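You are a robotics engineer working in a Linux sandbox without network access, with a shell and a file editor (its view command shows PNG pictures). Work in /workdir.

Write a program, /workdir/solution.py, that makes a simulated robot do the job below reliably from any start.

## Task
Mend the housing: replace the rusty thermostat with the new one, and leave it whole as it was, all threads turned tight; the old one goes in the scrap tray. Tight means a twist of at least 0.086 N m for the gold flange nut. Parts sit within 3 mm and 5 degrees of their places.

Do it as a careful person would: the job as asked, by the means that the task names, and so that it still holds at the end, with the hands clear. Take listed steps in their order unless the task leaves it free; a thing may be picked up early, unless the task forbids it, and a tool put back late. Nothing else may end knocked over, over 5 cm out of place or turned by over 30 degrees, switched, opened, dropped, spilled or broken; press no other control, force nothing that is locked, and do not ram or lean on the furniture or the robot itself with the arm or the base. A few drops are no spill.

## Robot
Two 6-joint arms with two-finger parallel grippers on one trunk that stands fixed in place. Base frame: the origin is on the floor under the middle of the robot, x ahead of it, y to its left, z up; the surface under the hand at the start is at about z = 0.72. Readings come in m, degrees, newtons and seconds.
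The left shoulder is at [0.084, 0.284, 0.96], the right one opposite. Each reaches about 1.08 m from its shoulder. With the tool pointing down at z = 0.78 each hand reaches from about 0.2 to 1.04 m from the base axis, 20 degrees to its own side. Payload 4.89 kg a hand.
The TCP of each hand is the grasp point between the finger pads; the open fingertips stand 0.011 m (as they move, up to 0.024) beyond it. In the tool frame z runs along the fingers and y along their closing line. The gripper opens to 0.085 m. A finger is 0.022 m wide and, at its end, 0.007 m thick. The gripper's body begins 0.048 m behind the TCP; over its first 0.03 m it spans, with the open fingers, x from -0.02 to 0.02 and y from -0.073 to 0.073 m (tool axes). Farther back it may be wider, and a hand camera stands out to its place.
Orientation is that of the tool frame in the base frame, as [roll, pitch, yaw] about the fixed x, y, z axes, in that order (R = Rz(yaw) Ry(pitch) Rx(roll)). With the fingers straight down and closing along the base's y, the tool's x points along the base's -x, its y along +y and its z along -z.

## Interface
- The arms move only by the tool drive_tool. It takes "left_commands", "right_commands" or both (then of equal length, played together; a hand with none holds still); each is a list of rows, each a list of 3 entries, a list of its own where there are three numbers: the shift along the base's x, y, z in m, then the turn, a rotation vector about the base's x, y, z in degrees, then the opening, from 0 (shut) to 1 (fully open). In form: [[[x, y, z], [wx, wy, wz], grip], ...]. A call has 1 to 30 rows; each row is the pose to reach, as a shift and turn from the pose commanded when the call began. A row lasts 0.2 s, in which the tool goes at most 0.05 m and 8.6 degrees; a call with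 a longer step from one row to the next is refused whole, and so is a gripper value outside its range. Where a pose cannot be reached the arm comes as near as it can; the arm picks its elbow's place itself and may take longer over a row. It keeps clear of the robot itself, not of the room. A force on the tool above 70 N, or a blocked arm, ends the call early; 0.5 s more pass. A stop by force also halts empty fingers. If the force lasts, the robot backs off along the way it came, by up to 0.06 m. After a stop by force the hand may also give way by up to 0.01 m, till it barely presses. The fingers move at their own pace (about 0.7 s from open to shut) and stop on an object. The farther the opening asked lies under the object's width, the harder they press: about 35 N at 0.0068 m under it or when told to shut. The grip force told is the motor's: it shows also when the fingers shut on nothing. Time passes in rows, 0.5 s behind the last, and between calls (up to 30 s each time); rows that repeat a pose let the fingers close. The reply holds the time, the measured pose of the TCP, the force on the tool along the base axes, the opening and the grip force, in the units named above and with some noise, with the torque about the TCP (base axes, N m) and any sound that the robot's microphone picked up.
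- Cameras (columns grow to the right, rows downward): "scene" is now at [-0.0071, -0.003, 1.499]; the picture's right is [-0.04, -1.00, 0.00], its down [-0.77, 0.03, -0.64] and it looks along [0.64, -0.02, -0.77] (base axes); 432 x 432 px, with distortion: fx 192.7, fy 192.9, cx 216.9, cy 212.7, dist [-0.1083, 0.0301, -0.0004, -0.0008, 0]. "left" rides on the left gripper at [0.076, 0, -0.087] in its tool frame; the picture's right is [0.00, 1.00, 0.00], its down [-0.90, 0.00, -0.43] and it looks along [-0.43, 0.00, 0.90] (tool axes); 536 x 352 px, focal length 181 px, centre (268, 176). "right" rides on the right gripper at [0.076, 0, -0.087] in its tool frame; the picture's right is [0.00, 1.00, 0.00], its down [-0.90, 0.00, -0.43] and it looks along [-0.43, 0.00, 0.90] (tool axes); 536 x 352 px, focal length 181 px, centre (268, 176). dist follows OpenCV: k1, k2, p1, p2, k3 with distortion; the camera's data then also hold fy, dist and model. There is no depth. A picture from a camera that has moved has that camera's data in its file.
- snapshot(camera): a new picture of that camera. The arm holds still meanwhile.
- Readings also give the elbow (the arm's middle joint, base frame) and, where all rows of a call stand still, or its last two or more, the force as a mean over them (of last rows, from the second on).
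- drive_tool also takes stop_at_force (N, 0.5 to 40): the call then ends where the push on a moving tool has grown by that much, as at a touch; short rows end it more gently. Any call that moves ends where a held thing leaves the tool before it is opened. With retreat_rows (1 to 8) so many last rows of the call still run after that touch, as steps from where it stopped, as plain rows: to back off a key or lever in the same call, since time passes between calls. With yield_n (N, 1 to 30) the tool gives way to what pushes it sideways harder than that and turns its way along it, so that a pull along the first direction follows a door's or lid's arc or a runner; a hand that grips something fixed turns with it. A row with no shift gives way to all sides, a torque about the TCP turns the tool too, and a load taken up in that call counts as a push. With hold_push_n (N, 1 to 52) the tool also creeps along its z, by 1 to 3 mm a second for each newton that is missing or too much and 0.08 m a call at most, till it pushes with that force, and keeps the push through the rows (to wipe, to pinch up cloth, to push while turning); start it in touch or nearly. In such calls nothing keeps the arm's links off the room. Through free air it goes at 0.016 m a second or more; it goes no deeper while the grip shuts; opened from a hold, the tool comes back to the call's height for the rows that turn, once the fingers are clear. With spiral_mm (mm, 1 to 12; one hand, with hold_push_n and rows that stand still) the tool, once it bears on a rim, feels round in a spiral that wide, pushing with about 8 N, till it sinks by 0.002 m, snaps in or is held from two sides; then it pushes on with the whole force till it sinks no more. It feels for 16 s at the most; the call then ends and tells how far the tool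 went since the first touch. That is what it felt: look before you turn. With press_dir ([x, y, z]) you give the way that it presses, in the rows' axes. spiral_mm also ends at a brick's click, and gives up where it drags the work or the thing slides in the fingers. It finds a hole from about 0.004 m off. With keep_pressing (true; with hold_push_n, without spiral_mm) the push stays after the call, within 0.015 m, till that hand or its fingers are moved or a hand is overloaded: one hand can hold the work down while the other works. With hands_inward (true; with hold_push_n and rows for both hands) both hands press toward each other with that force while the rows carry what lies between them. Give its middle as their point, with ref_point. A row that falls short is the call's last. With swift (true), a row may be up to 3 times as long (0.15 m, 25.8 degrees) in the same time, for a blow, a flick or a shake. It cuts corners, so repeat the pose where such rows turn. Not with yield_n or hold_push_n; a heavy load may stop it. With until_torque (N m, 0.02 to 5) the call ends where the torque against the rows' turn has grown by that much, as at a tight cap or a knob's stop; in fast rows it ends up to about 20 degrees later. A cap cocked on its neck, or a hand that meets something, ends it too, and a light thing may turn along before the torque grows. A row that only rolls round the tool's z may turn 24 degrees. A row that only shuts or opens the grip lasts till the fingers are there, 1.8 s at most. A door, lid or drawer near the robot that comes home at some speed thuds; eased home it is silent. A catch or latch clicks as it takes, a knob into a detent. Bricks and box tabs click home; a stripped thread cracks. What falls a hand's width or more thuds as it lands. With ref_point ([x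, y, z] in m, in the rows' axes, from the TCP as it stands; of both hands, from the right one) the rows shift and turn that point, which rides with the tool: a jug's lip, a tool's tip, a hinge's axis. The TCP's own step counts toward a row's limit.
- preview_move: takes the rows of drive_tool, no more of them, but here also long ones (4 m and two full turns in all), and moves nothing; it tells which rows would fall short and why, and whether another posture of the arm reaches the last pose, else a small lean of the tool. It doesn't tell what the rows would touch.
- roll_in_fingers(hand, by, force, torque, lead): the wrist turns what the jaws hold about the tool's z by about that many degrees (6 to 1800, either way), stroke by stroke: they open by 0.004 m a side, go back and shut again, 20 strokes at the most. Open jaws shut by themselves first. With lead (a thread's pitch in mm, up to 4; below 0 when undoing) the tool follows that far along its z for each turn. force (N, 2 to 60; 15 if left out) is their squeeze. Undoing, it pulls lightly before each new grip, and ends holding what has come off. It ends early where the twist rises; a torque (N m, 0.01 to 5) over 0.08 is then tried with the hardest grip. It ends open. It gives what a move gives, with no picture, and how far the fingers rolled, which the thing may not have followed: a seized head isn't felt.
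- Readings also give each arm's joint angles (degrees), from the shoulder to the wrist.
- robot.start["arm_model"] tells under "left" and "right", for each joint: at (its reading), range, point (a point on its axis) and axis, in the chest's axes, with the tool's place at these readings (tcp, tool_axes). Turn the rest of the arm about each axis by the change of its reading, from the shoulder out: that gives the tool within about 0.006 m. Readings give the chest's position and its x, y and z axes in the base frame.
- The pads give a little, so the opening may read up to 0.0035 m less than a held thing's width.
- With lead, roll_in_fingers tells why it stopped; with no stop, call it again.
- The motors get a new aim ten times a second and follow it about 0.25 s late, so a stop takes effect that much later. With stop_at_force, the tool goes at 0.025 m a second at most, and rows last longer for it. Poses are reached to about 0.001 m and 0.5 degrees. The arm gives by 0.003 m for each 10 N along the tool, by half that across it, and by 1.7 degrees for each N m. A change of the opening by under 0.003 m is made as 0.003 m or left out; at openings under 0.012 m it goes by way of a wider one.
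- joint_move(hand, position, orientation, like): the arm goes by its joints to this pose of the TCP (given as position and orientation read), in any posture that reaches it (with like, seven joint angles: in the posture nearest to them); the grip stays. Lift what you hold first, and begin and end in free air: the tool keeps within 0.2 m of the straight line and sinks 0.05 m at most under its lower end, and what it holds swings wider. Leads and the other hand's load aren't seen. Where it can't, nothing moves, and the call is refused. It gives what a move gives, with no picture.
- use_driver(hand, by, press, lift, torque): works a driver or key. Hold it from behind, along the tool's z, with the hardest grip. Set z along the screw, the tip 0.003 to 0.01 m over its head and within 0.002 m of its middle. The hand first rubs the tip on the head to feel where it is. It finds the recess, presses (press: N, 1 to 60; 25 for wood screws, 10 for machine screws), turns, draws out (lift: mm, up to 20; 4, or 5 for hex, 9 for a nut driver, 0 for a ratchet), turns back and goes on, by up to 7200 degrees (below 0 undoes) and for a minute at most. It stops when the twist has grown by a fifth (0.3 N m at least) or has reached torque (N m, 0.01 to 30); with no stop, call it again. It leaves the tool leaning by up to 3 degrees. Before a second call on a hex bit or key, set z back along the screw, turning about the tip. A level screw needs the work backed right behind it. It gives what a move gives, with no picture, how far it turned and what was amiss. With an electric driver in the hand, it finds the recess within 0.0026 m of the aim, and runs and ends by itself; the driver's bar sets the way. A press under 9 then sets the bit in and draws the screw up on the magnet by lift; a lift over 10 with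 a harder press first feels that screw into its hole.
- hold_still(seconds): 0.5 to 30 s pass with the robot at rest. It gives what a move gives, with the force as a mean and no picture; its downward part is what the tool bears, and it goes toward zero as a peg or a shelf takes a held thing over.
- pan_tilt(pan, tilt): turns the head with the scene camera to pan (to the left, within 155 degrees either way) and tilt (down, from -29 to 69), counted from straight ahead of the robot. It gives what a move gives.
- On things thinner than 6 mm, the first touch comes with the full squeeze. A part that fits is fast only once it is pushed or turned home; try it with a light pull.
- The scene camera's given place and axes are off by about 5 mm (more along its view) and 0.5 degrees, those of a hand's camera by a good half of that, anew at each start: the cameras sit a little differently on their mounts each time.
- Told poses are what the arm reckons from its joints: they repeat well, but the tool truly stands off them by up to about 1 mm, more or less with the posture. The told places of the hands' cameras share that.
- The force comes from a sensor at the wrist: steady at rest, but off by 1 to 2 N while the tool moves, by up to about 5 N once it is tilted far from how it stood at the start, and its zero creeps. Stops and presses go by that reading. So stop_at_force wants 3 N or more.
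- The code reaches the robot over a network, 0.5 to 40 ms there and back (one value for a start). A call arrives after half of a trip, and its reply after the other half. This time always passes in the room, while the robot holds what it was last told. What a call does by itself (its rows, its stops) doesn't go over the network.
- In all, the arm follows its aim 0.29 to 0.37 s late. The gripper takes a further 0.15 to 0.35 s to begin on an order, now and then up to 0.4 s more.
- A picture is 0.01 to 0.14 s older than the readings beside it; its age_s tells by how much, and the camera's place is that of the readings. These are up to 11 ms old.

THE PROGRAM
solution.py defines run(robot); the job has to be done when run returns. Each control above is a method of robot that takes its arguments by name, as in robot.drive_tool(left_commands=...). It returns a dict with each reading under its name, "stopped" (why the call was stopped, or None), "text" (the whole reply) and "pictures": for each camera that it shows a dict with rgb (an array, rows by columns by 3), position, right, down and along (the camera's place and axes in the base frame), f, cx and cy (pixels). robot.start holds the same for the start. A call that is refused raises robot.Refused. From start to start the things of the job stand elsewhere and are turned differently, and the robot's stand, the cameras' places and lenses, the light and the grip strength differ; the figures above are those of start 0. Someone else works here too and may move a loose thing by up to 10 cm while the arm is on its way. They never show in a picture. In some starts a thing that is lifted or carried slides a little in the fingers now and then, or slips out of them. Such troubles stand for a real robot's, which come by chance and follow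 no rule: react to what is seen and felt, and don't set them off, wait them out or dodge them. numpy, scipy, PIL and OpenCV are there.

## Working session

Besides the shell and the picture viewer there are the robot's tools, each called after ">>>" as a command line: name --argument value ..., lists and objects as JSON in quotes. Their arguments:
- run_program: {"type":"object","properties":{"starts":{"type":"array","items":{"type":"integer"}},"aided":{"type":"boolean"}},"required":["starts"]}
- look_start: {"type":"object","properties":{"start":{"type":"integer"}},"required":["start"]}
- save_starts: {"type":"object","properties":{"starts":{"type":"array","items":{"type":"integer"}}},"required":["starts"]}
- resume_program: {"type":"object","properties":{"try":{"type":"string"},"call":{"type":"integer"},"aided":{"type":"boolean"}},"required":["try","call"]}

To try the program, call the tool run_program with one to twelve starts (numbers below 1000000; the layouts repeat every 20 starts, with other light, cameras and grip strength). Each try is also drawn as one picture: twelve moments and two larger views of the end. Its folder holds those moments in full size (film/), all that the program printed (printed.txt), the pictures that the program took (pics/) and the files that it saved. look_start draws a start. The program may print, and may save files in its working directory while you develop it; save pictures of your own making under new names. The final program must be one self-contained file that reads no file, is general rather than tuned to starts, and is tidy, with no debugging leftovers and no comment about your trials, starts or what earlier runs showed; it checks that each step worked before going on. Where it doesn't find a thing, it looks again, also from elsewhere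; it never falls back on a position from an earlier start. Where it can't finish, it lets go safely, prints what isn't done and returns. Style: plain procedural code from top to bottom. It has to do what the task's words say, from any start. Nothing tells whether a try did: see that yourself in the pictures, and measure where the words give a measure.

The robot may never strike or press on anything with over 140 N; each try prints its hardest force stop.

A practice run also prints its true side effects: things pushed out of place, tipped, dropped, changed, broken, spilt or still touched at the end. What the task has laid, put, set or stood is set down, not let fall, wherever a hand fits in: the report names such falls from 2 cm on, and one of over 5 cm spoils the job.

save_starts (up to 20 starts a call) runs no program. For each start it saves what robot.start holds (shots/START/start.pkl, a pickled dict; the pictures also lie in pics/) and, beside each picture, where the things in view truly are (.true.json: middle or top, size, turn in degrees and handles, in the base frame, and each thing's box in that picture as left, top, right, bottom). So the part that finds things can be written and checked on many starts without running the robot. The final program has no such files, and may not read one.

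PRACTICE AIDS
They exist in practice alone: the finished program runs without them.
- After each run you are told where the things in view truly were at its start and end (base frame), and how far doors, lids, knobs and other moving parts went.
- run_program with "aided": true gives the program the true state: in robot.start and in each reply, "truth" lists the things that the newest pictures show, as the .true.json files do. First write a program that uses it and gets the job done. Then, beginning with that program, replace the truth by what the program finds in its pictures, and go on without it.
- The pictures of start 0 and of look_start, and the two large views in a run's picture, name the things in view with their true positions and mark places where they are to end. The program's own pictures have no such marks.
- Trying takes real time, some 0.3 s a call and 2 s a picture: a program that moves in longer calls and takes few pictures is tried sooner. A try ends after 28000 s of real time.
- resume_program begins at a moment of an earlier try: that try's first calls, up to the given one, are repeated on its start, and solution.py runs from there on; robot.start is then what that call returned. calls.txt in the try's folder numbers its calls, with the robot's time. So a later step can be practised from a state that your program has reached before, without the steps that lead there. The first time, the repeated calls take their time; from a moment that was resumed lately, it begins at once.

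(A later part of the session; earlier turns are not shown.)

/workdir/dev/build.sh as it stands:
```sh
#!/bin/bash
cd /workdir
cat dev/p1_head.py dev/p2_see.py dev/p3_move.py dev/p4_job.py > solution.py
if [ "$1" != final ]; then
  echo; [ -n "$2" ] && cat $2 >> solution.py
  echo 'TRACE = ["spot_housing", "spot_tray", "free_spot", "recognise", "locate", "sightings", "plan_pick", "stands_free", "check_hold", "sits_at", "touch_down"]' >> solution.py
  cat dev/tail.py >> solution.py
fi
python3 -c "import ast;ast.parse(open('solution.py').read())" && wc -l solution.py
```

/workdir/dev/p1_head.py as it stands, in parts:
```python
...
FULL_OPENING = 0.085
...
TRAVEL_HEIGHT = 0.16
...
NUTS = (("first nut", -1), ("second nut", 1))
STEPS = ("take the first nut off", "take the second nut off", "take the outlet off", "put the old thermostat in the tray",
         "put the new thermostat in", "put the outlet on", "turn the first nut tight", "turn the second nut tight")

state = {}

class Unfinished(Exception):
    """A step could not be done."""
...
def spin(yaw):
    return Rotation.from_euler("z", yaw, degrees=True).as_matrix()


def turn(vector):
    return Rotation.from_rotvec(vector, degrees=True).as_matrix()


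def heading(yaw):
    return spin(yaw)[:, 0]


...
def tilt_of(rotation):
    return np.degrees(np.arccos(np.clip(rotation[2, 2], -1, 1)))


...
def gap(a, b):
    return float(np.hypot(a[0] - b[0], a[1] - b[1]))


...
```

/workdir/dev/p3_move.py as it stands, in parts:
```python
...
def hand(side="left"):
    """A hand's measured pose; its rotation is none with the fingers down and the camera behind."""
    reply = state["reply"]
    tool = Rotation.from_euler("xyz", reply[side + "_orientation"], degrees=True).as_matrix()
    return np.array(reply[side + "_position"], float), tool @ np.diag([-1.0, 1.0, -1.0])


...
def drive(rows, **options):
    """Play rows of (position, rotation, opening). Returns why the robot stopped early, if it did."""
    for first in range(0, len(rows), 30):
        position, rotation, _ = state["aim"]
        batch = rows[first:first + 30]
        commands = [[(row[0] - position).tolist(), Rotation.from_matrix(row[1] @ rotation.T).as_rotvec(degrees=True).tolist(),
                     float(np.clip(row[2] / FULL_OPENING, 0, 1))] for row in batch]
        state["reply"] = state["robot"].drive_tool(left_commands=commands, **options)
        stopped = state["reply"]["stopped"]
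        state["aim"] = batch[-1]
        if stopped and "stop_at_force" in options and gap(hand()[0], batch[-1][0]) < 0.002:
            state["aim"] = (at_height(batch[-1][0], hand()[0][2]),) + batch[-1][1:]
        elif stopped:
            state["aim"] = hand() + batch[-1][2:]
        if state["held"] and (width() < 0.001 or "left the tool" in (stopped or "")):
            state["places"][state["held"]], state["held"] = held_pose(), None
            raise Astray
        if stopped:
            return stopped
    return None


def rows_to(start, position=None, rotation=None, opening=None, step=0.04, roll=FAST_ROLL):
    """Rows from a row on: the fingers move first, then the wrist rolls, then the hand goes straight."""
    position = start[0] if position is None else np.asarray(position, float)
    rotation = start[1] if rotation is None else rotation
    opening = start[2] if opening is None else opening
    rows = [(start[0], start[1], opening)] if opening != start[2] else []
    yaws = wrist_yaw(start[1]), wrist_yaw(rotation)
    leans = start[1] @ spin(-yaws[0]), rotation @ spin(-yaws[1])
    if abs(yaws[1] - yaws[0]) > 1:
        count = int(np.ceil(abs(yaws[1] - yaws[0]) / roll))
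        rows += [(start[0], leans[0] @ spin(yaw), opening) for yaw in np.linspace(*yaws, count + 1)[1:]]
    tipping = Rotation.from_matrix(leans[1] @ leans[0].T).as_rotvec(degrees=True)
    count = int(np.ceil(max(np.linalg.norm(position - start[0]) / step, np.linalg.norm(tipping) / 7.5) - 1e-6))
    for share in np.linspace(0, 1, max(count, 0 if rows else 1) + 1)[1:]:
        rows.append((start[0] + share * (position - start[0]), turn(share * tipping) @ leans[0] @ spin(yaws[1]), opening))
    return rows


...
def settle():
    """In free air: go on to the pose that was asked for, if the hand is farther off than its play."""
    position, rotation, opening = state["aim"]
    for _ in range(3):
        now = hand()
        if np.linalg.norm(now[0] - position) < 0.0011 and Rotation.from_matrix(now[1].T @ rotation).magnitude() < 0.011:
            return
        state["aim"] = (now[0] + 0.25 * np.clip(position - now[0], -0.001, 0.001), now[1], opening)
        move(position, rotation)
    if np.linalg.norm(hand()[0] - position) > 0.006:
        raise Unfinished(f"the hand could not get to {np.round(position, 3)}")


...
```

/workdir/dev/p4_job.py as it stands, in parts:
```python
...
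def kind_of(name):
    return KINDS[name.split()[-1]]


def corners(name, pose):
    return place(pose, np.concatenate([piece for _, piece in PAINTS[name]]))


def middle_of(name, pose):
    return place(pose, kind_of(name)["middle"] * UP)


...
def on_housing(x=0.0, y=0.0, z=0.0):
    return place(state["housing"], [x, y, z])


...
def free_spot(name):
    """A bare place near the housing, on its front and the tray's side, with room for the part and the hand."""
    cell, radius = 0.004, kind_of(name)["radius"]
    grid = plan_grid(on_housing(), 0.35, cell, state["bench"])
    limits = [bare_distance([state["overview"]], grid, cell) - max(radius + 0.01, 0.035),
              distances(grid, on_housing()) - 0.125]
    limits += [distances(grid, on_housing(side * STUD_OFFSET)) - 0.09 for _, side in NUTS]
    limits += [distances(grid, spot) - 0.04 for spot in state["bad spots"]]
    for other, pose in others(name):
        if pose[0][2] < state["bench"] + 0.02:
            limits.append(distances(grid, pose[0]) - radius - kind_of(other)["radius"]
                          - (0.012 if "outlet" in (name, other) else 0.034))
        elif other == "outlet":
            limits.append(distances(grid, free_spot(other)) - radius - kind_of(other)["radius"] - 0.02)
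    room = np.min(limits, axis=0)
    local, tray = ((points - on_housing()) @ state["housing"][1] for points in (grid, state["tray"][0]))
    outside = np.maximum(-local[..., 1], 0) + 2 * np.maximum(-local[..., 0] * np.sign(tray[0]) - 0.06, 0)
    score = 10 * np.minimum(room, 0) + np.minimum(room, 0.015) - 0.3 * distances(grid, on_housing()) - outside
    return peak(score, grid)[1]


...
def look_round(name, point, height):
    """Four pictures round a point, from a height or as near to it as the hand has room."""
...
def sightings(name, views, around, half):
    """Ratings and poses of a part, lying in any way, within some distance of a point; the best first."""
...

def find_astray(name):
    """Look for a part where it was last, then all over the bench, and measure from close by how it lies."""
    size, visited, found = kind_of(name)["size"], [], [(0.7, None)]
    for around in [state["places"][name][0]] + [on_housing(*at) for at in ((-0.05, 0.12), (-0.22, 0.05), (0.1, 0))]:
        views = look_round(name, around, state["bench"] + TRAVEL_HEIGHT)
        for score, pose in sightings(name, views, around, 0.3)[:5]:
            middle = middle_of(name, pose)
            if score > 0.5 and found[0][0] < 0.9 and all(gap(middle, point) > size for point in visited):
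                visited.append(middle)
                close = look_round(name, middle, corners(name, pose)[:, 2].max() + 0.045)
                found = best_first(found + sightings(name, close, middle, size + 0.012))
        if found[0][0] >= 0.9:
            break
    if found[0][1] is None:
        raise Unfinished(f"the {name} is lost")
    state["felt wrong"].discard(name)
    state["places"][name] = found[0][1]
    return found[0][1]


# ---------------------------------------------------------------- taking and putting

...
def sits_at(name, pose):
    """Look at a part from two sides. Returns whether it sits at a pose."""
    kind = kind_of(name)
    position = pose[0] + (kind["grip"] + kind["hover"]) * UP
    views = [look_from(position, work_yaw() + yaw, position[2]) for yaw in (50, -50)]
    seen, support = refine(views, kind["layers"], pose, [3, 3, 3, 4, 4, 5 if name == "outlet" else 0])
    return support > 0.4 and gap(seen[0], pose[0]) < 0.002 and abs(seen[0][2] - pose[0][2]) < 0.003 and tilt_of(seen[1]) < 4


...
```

```bash
cd /workdir && timeout 570 python3 dev/f4.py near | cut -c1-120
```

```text
 0 first nut t0 far0 | 1.28/t1/ok 1.27/t0/ok 1.27/t1/ok 1.27/t0/ok 13s
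 1 second nut t0 far1 | 1.27/t0/ok 1.27/t1/ok 1.27/t2/ok 1.27/t0/ok 15s
 2 outlet t109 far0 | 1.11/t108/ok 1.10/t106/ok 1.09/t109/ok 1.08/t107/ok 12s
 3 first nut t0 far0 | 1.34/t1/ok 1.34/t2/ok 1.34/t0/ok 1.33/t0/ok 16s
 4 second nut t0 far0 | 1.20/t0/ok 1.20/t1/ok 0.91/t177/ok 0.91/t176/ok 12s
 5 outlet t0 far1 | 1.20/t0/ok 1.19/t1/ok 1.19/t0/ok 0.83/t11/ok 14s
 6 first nut t0 far0 | 1.38/t0/ok 1.38/t1/ok 1.38/t0/ok 1.38/t1/ok 14s
 7 second nut t0 far0 | 1.06/t4/ok 1.04/t4/ok 0.81/t172/ok 0.75/t168/ok 10s
 8 outlet t109 far0 | 1.03/t110/ok 1.03/t108/ok 1.02/t109/ok 1.02/t111/ok 12s
 9 first nut t0 far0 | 1.48/t0/ok 1.48/t0/ok 1.48/t2/ok 1.48/t0/ok 21s
10 second nut t101 far0 | 1.23/t103/ok 1.23/t102/ok 1.22/t103/ok 1.22/t101/ok 17s
11 old thermostat t69 far1 | 1.37/t69/ok 1.36/t69/ok 0.94/t132/ok 0.93/t132/ok 9s
12 new thermostat t69 far1 | 1.26/t69/ok 1.24/t70/ok 0.90/t57/ok 0.77/t125/[-112,-63,12] 11s
13 outlet t7 far1 | 1.21/t5/ok 1.00/t8/ok 0.98/t8/ok 0.96/t5/ok 16s
14 first nut t0 far0 | 1.35/t2/ok 1.35/t4/ok 1.35/t0/ok 1.35/t0/ok 15s
15 second nut t103 far0 | 1.15/t96/ok 1.14/t96/ok 1.12/t93/ok 1.10/t89/ok 13s
16 outlet t0 far0 | 1.33/t1/ok 1.32/t0/ok 1.32/t1/ok 1.32/t1/ok 16s
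17 first nut t0 far1 | 1.29/t0/ok 1.29/t0/ok 1.29/t0/ok 1.29/t1/ok 14s
18 second nut t96 far0 | 0.85/t96/ok 0.84/t96/ok 0.82/t96/ok 0.78/t72/ok 14s
19 outlet t0 far1 | 1.17/t1/ok 1.16/t0/ok 1.16/t0/ok 1.15/t0/ok 15s
20 first nut t0 far1 | 1.33/t0/ok 1.33/t1/ok 1.32/t0/ok 1.32/t0/ok 13s
21 second nut t0 far0 | 1.31/t2/ok 1.31/t2/ok 1.31/t4/ok 1.31/t0/ok 13s
22 old thermostat t4 far0 | 1.35/t0/ok 1.35/t3/ok 1.35/t0/ok 1.34/t0/ok 9s
23 new thermostat t0 far1 | 1.73/t0/ok 1.73/t0/ok 1.73/t0/ok 1.73/t1/ok 11s
24 outlet t0 far1 | 1.36/t0/ok 1.34/t1/ok 1.33/t0/ok 1.32/t1/ok 9s
25 first nut t96 far0 | 1.25/t98/ok 1.25/t97/ok 1.24/t94/ok 1.24/t97/ok 17s
26 second nut t0 far1 | 1.03/t4/ok 1.02/t14/ok 1.02/t12/ok 0.91/t0/ok 10s
27 old thermostat t6 far0 | 1.40/t4/ok 1.39/t0/ok 1.39/t4/ok 1.39/t2/ok 10s
28 new thermostat t6 far0 | 1.46/t5/ok 1.45/t7/ok 1.44/t7/ok 1.44/t5/ok 13s
29 outlet t109 far0 | 1.06/t107/ok 1.06/t106/ok 1.04/t105/ok 1.03/t108/ok 11s
30 first nut t0 far0 | 1.54/t0/ok 1.53/t0/ok 1.52/t1/ok 1.51/t4/ok 19s
31 second nut t0 far1 | 1.18/t3/ok 1.18/t1/ok 1.18/t0/ok 1.18/t2/ok 15s
32 old thermostat t69 far0 | 1.16/t69/ok 1.15/t68/ok 1.14/t70/ok 0.74/t65/ok 7s
33 new thermostat t69 far0 | 1.32/t71/ok 1.31/t70/ok 1.31/t70/ok 0.87/t126/ok 10s
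34 outlet t0 far0 | 1.26/t0/ok 1.26/t0/ok 1.26/t0/ok 1.25/t0/ok 12s
35 first nut t0 far0 | 1.32/t0/ok 1.32/t0/ok 1.31/t2/ok 1.31/t3/ok 14s
36 second nut t101 far0 | 1.00/t101/ok 1.00/t98/ok 0.99/t103/ok 0.99/t105/ok 15s
37 old thermostat t94 far1 | 1.09/t95/ok 0.85/t5/ok 0.84/t0/ok 0.84/t7/ok 8s
38 new thermostat t0 far0 | 1.86/t4/ok 1.86/t3/ok 1.86/t2/ok 1.86/t3/ok 13s
39 outlet t0 far1 | 1.30/t0/ok 1.29/t0/ok 1.29/t0/ok 0.92/t0/ok 8s
40 first nut t0 far1 | 1.45/t0/ok 1.44/t1/ok 1.43/t1/ok 1.43/t2/ok 19s
41 second nut t0 far0 | 1.45/t0/ok 1.44/t2/ok 1.44/t4/ok 1.44/t3/ok 18s
42 outlet t109 far1 | 1.18/t107/ok 1.15/t107/ok 1.08/t106/ok 0.90/t107/ok 10s
```

```bash
cd /workdir && python3 - <<'E'
p=open('dev/p4_job.py').read()
def rep(a,b,cnt=1):
    global p
    assert p.count(a)==cnt,(a,p.count(a))
    p=p.replace(a,b)
old=p[p.index('def find_astray(name):'):p.index('# ---------------------------------------------------------------- taking and putting')]
rep(old,'''def find_astray(name):
    """Look for a part where it was last, then all over the bench, and make sure from close by how it lies."""
    size, visited = kind_of(name)["size"], []
    for around in [state["places"][name][0]] + [on_housing(*at) for at in ((-0.05, 0.12), (-0.22, 0.05), (0.1, 0))]:
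        views = look_round(name, around, state["bench"] + TRAVEL_HEIGHT)
        for score, pose in sightings(name, views, around, 0.3)[:5]:
            middle = middle_of(name, pose)
            if score < 0.5 or any(gap(middle, point) < size for point in visited):
                continue
            visited.append(middle)
            close = look_round(name, middle, corners(name, pose)[:, 2].max() + 0.045)
            found = sightings(name, close, middle, size + 0.012)
            if found and found[0][0] > 0.95:
                state["felt wrong"].discard(name)
                state["places"][name] = found[0][1]
                return found[0][1]
    raise Unfinished(f"the {name} is lost")


''')
rep('''    outside = np.maximum(-local[..., 1], 0) + 2 * np.maximum(-local[..., 0] * np.sign(tray[0]) - 0.06, 0)
''','''    outside = np.maximum(np.abs(local[..., 1] - 0.06) - 0.08, 0)
    outside += 2 * np.maximum(-local[..., 0] * np.sign(tray[0]) - 0.06, 0)
''')
rep('''"""A bare place near the housing, on its front and the tray's side, with room for the part and the hand."""''',
    '''"""A bare place in the strip before the housing, toward the tray, with room for the part and the hand."""''')
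rep('''    return support > 0.4 and gap(seen[0], pose[0]) < 0.002 and abs(seen[0][2] - pose[0][2]) < 0.003 and tilt_of(seen[1]) < 4
''','''    in_place = gap(seen[0], pose[0]) < 0.002 and abs(seen[0][2] - pose[0][2]) < 0.003
    return support > 0.4 and in_place and tilt_of(seen[1]) < 4
''')
open('dev/p4_job.py','w').write(p)
p=open('dev/p3_move.py').read()
rep('''        commands = [[(row[0] - position).tolist(), Rotation.from_matrix(row[1] @ rotation.T).as_rotvec(degrees=True).tolist(),
                     float(np.clip(row[2] / FULL_OPENING, 0, 1))] for row in batch]
''','''        commands = [[(row[0] - position).tolist(), turn_between(rotation, row[1]).tolist(),
                     float(np.clip(row[2] / FULL_OPENING, 0, 1))] for row in batch]
''')
rep('''    tipping = Rotation.from_matrix(leans[1] @ leans[0].T).as_rotvec(degrees=True)
''','''    tipping = turn_between(*leans)
''')
rep('''        rows.append((start[0] + share * (position - start[0]), turn(share * tipping) @ leans[0] @ spin(yaws[1]), opening))
''','''        tipped = turn(share * tipping) @ leans[0] @ spin(yaws[1])
        rows.append((start[0] + share * (position - start[0]), tipped, opening))
''')
rep('''Rotation.from_matrix(now[1].T @ rotation).magnitude() < 0.011''','''np.linalg.norm(turn_between(now[1], rotation)) < 0.63''')
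open('dev/p3_move.py','w').write(p)
p=open('dev/p1_head.py').read()
rep('''def heading(yaw):''','''def turn_between(start, end):
    return Rotation.from_matrix(end @ start.T).as_rotvec(degrees=True)


def heading(yaw):''')
rep('''STEPS = ("take the first nut off", "take the second nut off", "take the outlet off", "put the old thermostat in the tray",
         "put the new thermostat in", "put the outlet on", "turn the first nut tight", "turn the second nut tight")
''','''STEPS = ("take the first nut off", "take the second nut off", "take the outlet off",
         "put the old thermostat in the tray", "put the new thermostat in", "put the outlet on",
         "turn the first nut tight", "turn the second nut tight")
''')
open('dev/p1_head.py','w').write(p)
E
awk 'length>120{print FILENAME": "FNR": "length}' dev/p?_*.py; python3 dev/g2.py; dev/build.sh final; python3 -m pyflakes solution.py 2>&1 | head; python3 - <<'E'
import ast,re
s=open('/workdir/solution.py').read()
t=ast.parse(s)
names=[n.name for n in t.body if isinstance(n,(ast.FunctionDef,ast.ClassDef))]
for n in t.body:
    if isinstance(n,ast.Assign):
        names+=[x.id for tg in n.targets for x in ast.walk(tg) if isinstance(x,ast.Name)]
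print([n for n in names if len(re.findall(r'\b'+n+r'\b',s))<2])
E
dev/build.sh dev
```

```text
runs/012_start13 [(-85, 113), (51, 124), (-348, -20)] [60. 29. 12. 11.]
runs/012_start14 [(-119, 79), (-139, -20), (-3, 139)] [49. 51. 17.  8.]
runs/012_start15 [(-99, 99), (-167, 99), (-3, 139)] [28. 51. 14. 37.]
runs/012_start16 [(-153, -17), (-133, 48), (6, 136)] [41. 46. 13. 12.]
runs/012_start17 [(-124, 74), (-187, 51), (3, 139)] [44. 49. 17. 19.]
runs/012_start18 [(-156, -3), (-218, -19), (-3, 139)] [47. 51. 21. 15.]
runs/012_start19 [(34, 136), (-139, 139), (-354, 37)] [61. 54. 14. 15.]
runs/012_start20 [(-133, 65), (-153, -17), (-59, 139)] [40. 49. 15. 17.]
runs/012_start21 [(-102, 96), (-167, 76), (-3, 139)] [37. 51. 14. 36.]
runs/012_start22 nostate
runs/012_start23 [(48, 133), (-110, 87), (-354, -20)] [51. 29. 16. 14.]
runs/012_start24 [(-102, 96), (-141, 46), (-3, 139)] [54. 51. 14. 12.]
runs/013_start25 nostate
runs/013_start26 nostate
runs/013_start27 nostate
runs/013_start28 [(-99, 99), (-144, 48), (9, 139)] [26. 47. 14. 14.]
runs/013_start29 nostate
runs/013_start30 nostate
runs/013_start31 [(-133, 36), (-83, 93), (2, 139)] [28. 50. 10.  0.]
runs/013_start32 [(-102, 96), (-147, 39), (-3, 139)] [ 8. 51. 14. 18.]
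runs/013_start33 [(-85, 113), (51, 124), (-348, -20)] [60. 29. 14. 11.]
runs/013_start34 [(-119, 79), (-139, -20), (-3, 139)] [49. 51. 17.  7.]
runs/013_start35 nostate
runs/013_start36 nostate
runs/014_start37 [(-125, 73), (-187, 50), (2, 139)] [43. 49. 17. 19.]
runs/014_start38 [(-156, -2), (-218, -19), (-2, 139)] [47. 51. 21. 15.]
runs/015_start39 [(34, 136), (-136, 141), (-351, 39)] [61. 50. 14. 16.]
runs/015_start40 [(-133, 65), (-153, -18), (-60, 138)] [39. 49. 15. 17.]
runs/015_start41 [(-99, 99), (-161, 76), (0, 136)] [37. 48. 14. 35.]
runs/015_start42 [(-85, 96), (-130, 141), (3, 139)] [-26.  49.   4.  15.]
runs/015_start43 [(46, 136), (-113, 80), (-150, -48)] [51.  8. 18. 13.]
runs/015_start44 [(-99, 99), (-136, 51), (17, 136)] [54. 43. 14. 16.]
1379 solution.py
python3.13: No module named pyflakes
['run']

1445 solution.py
```

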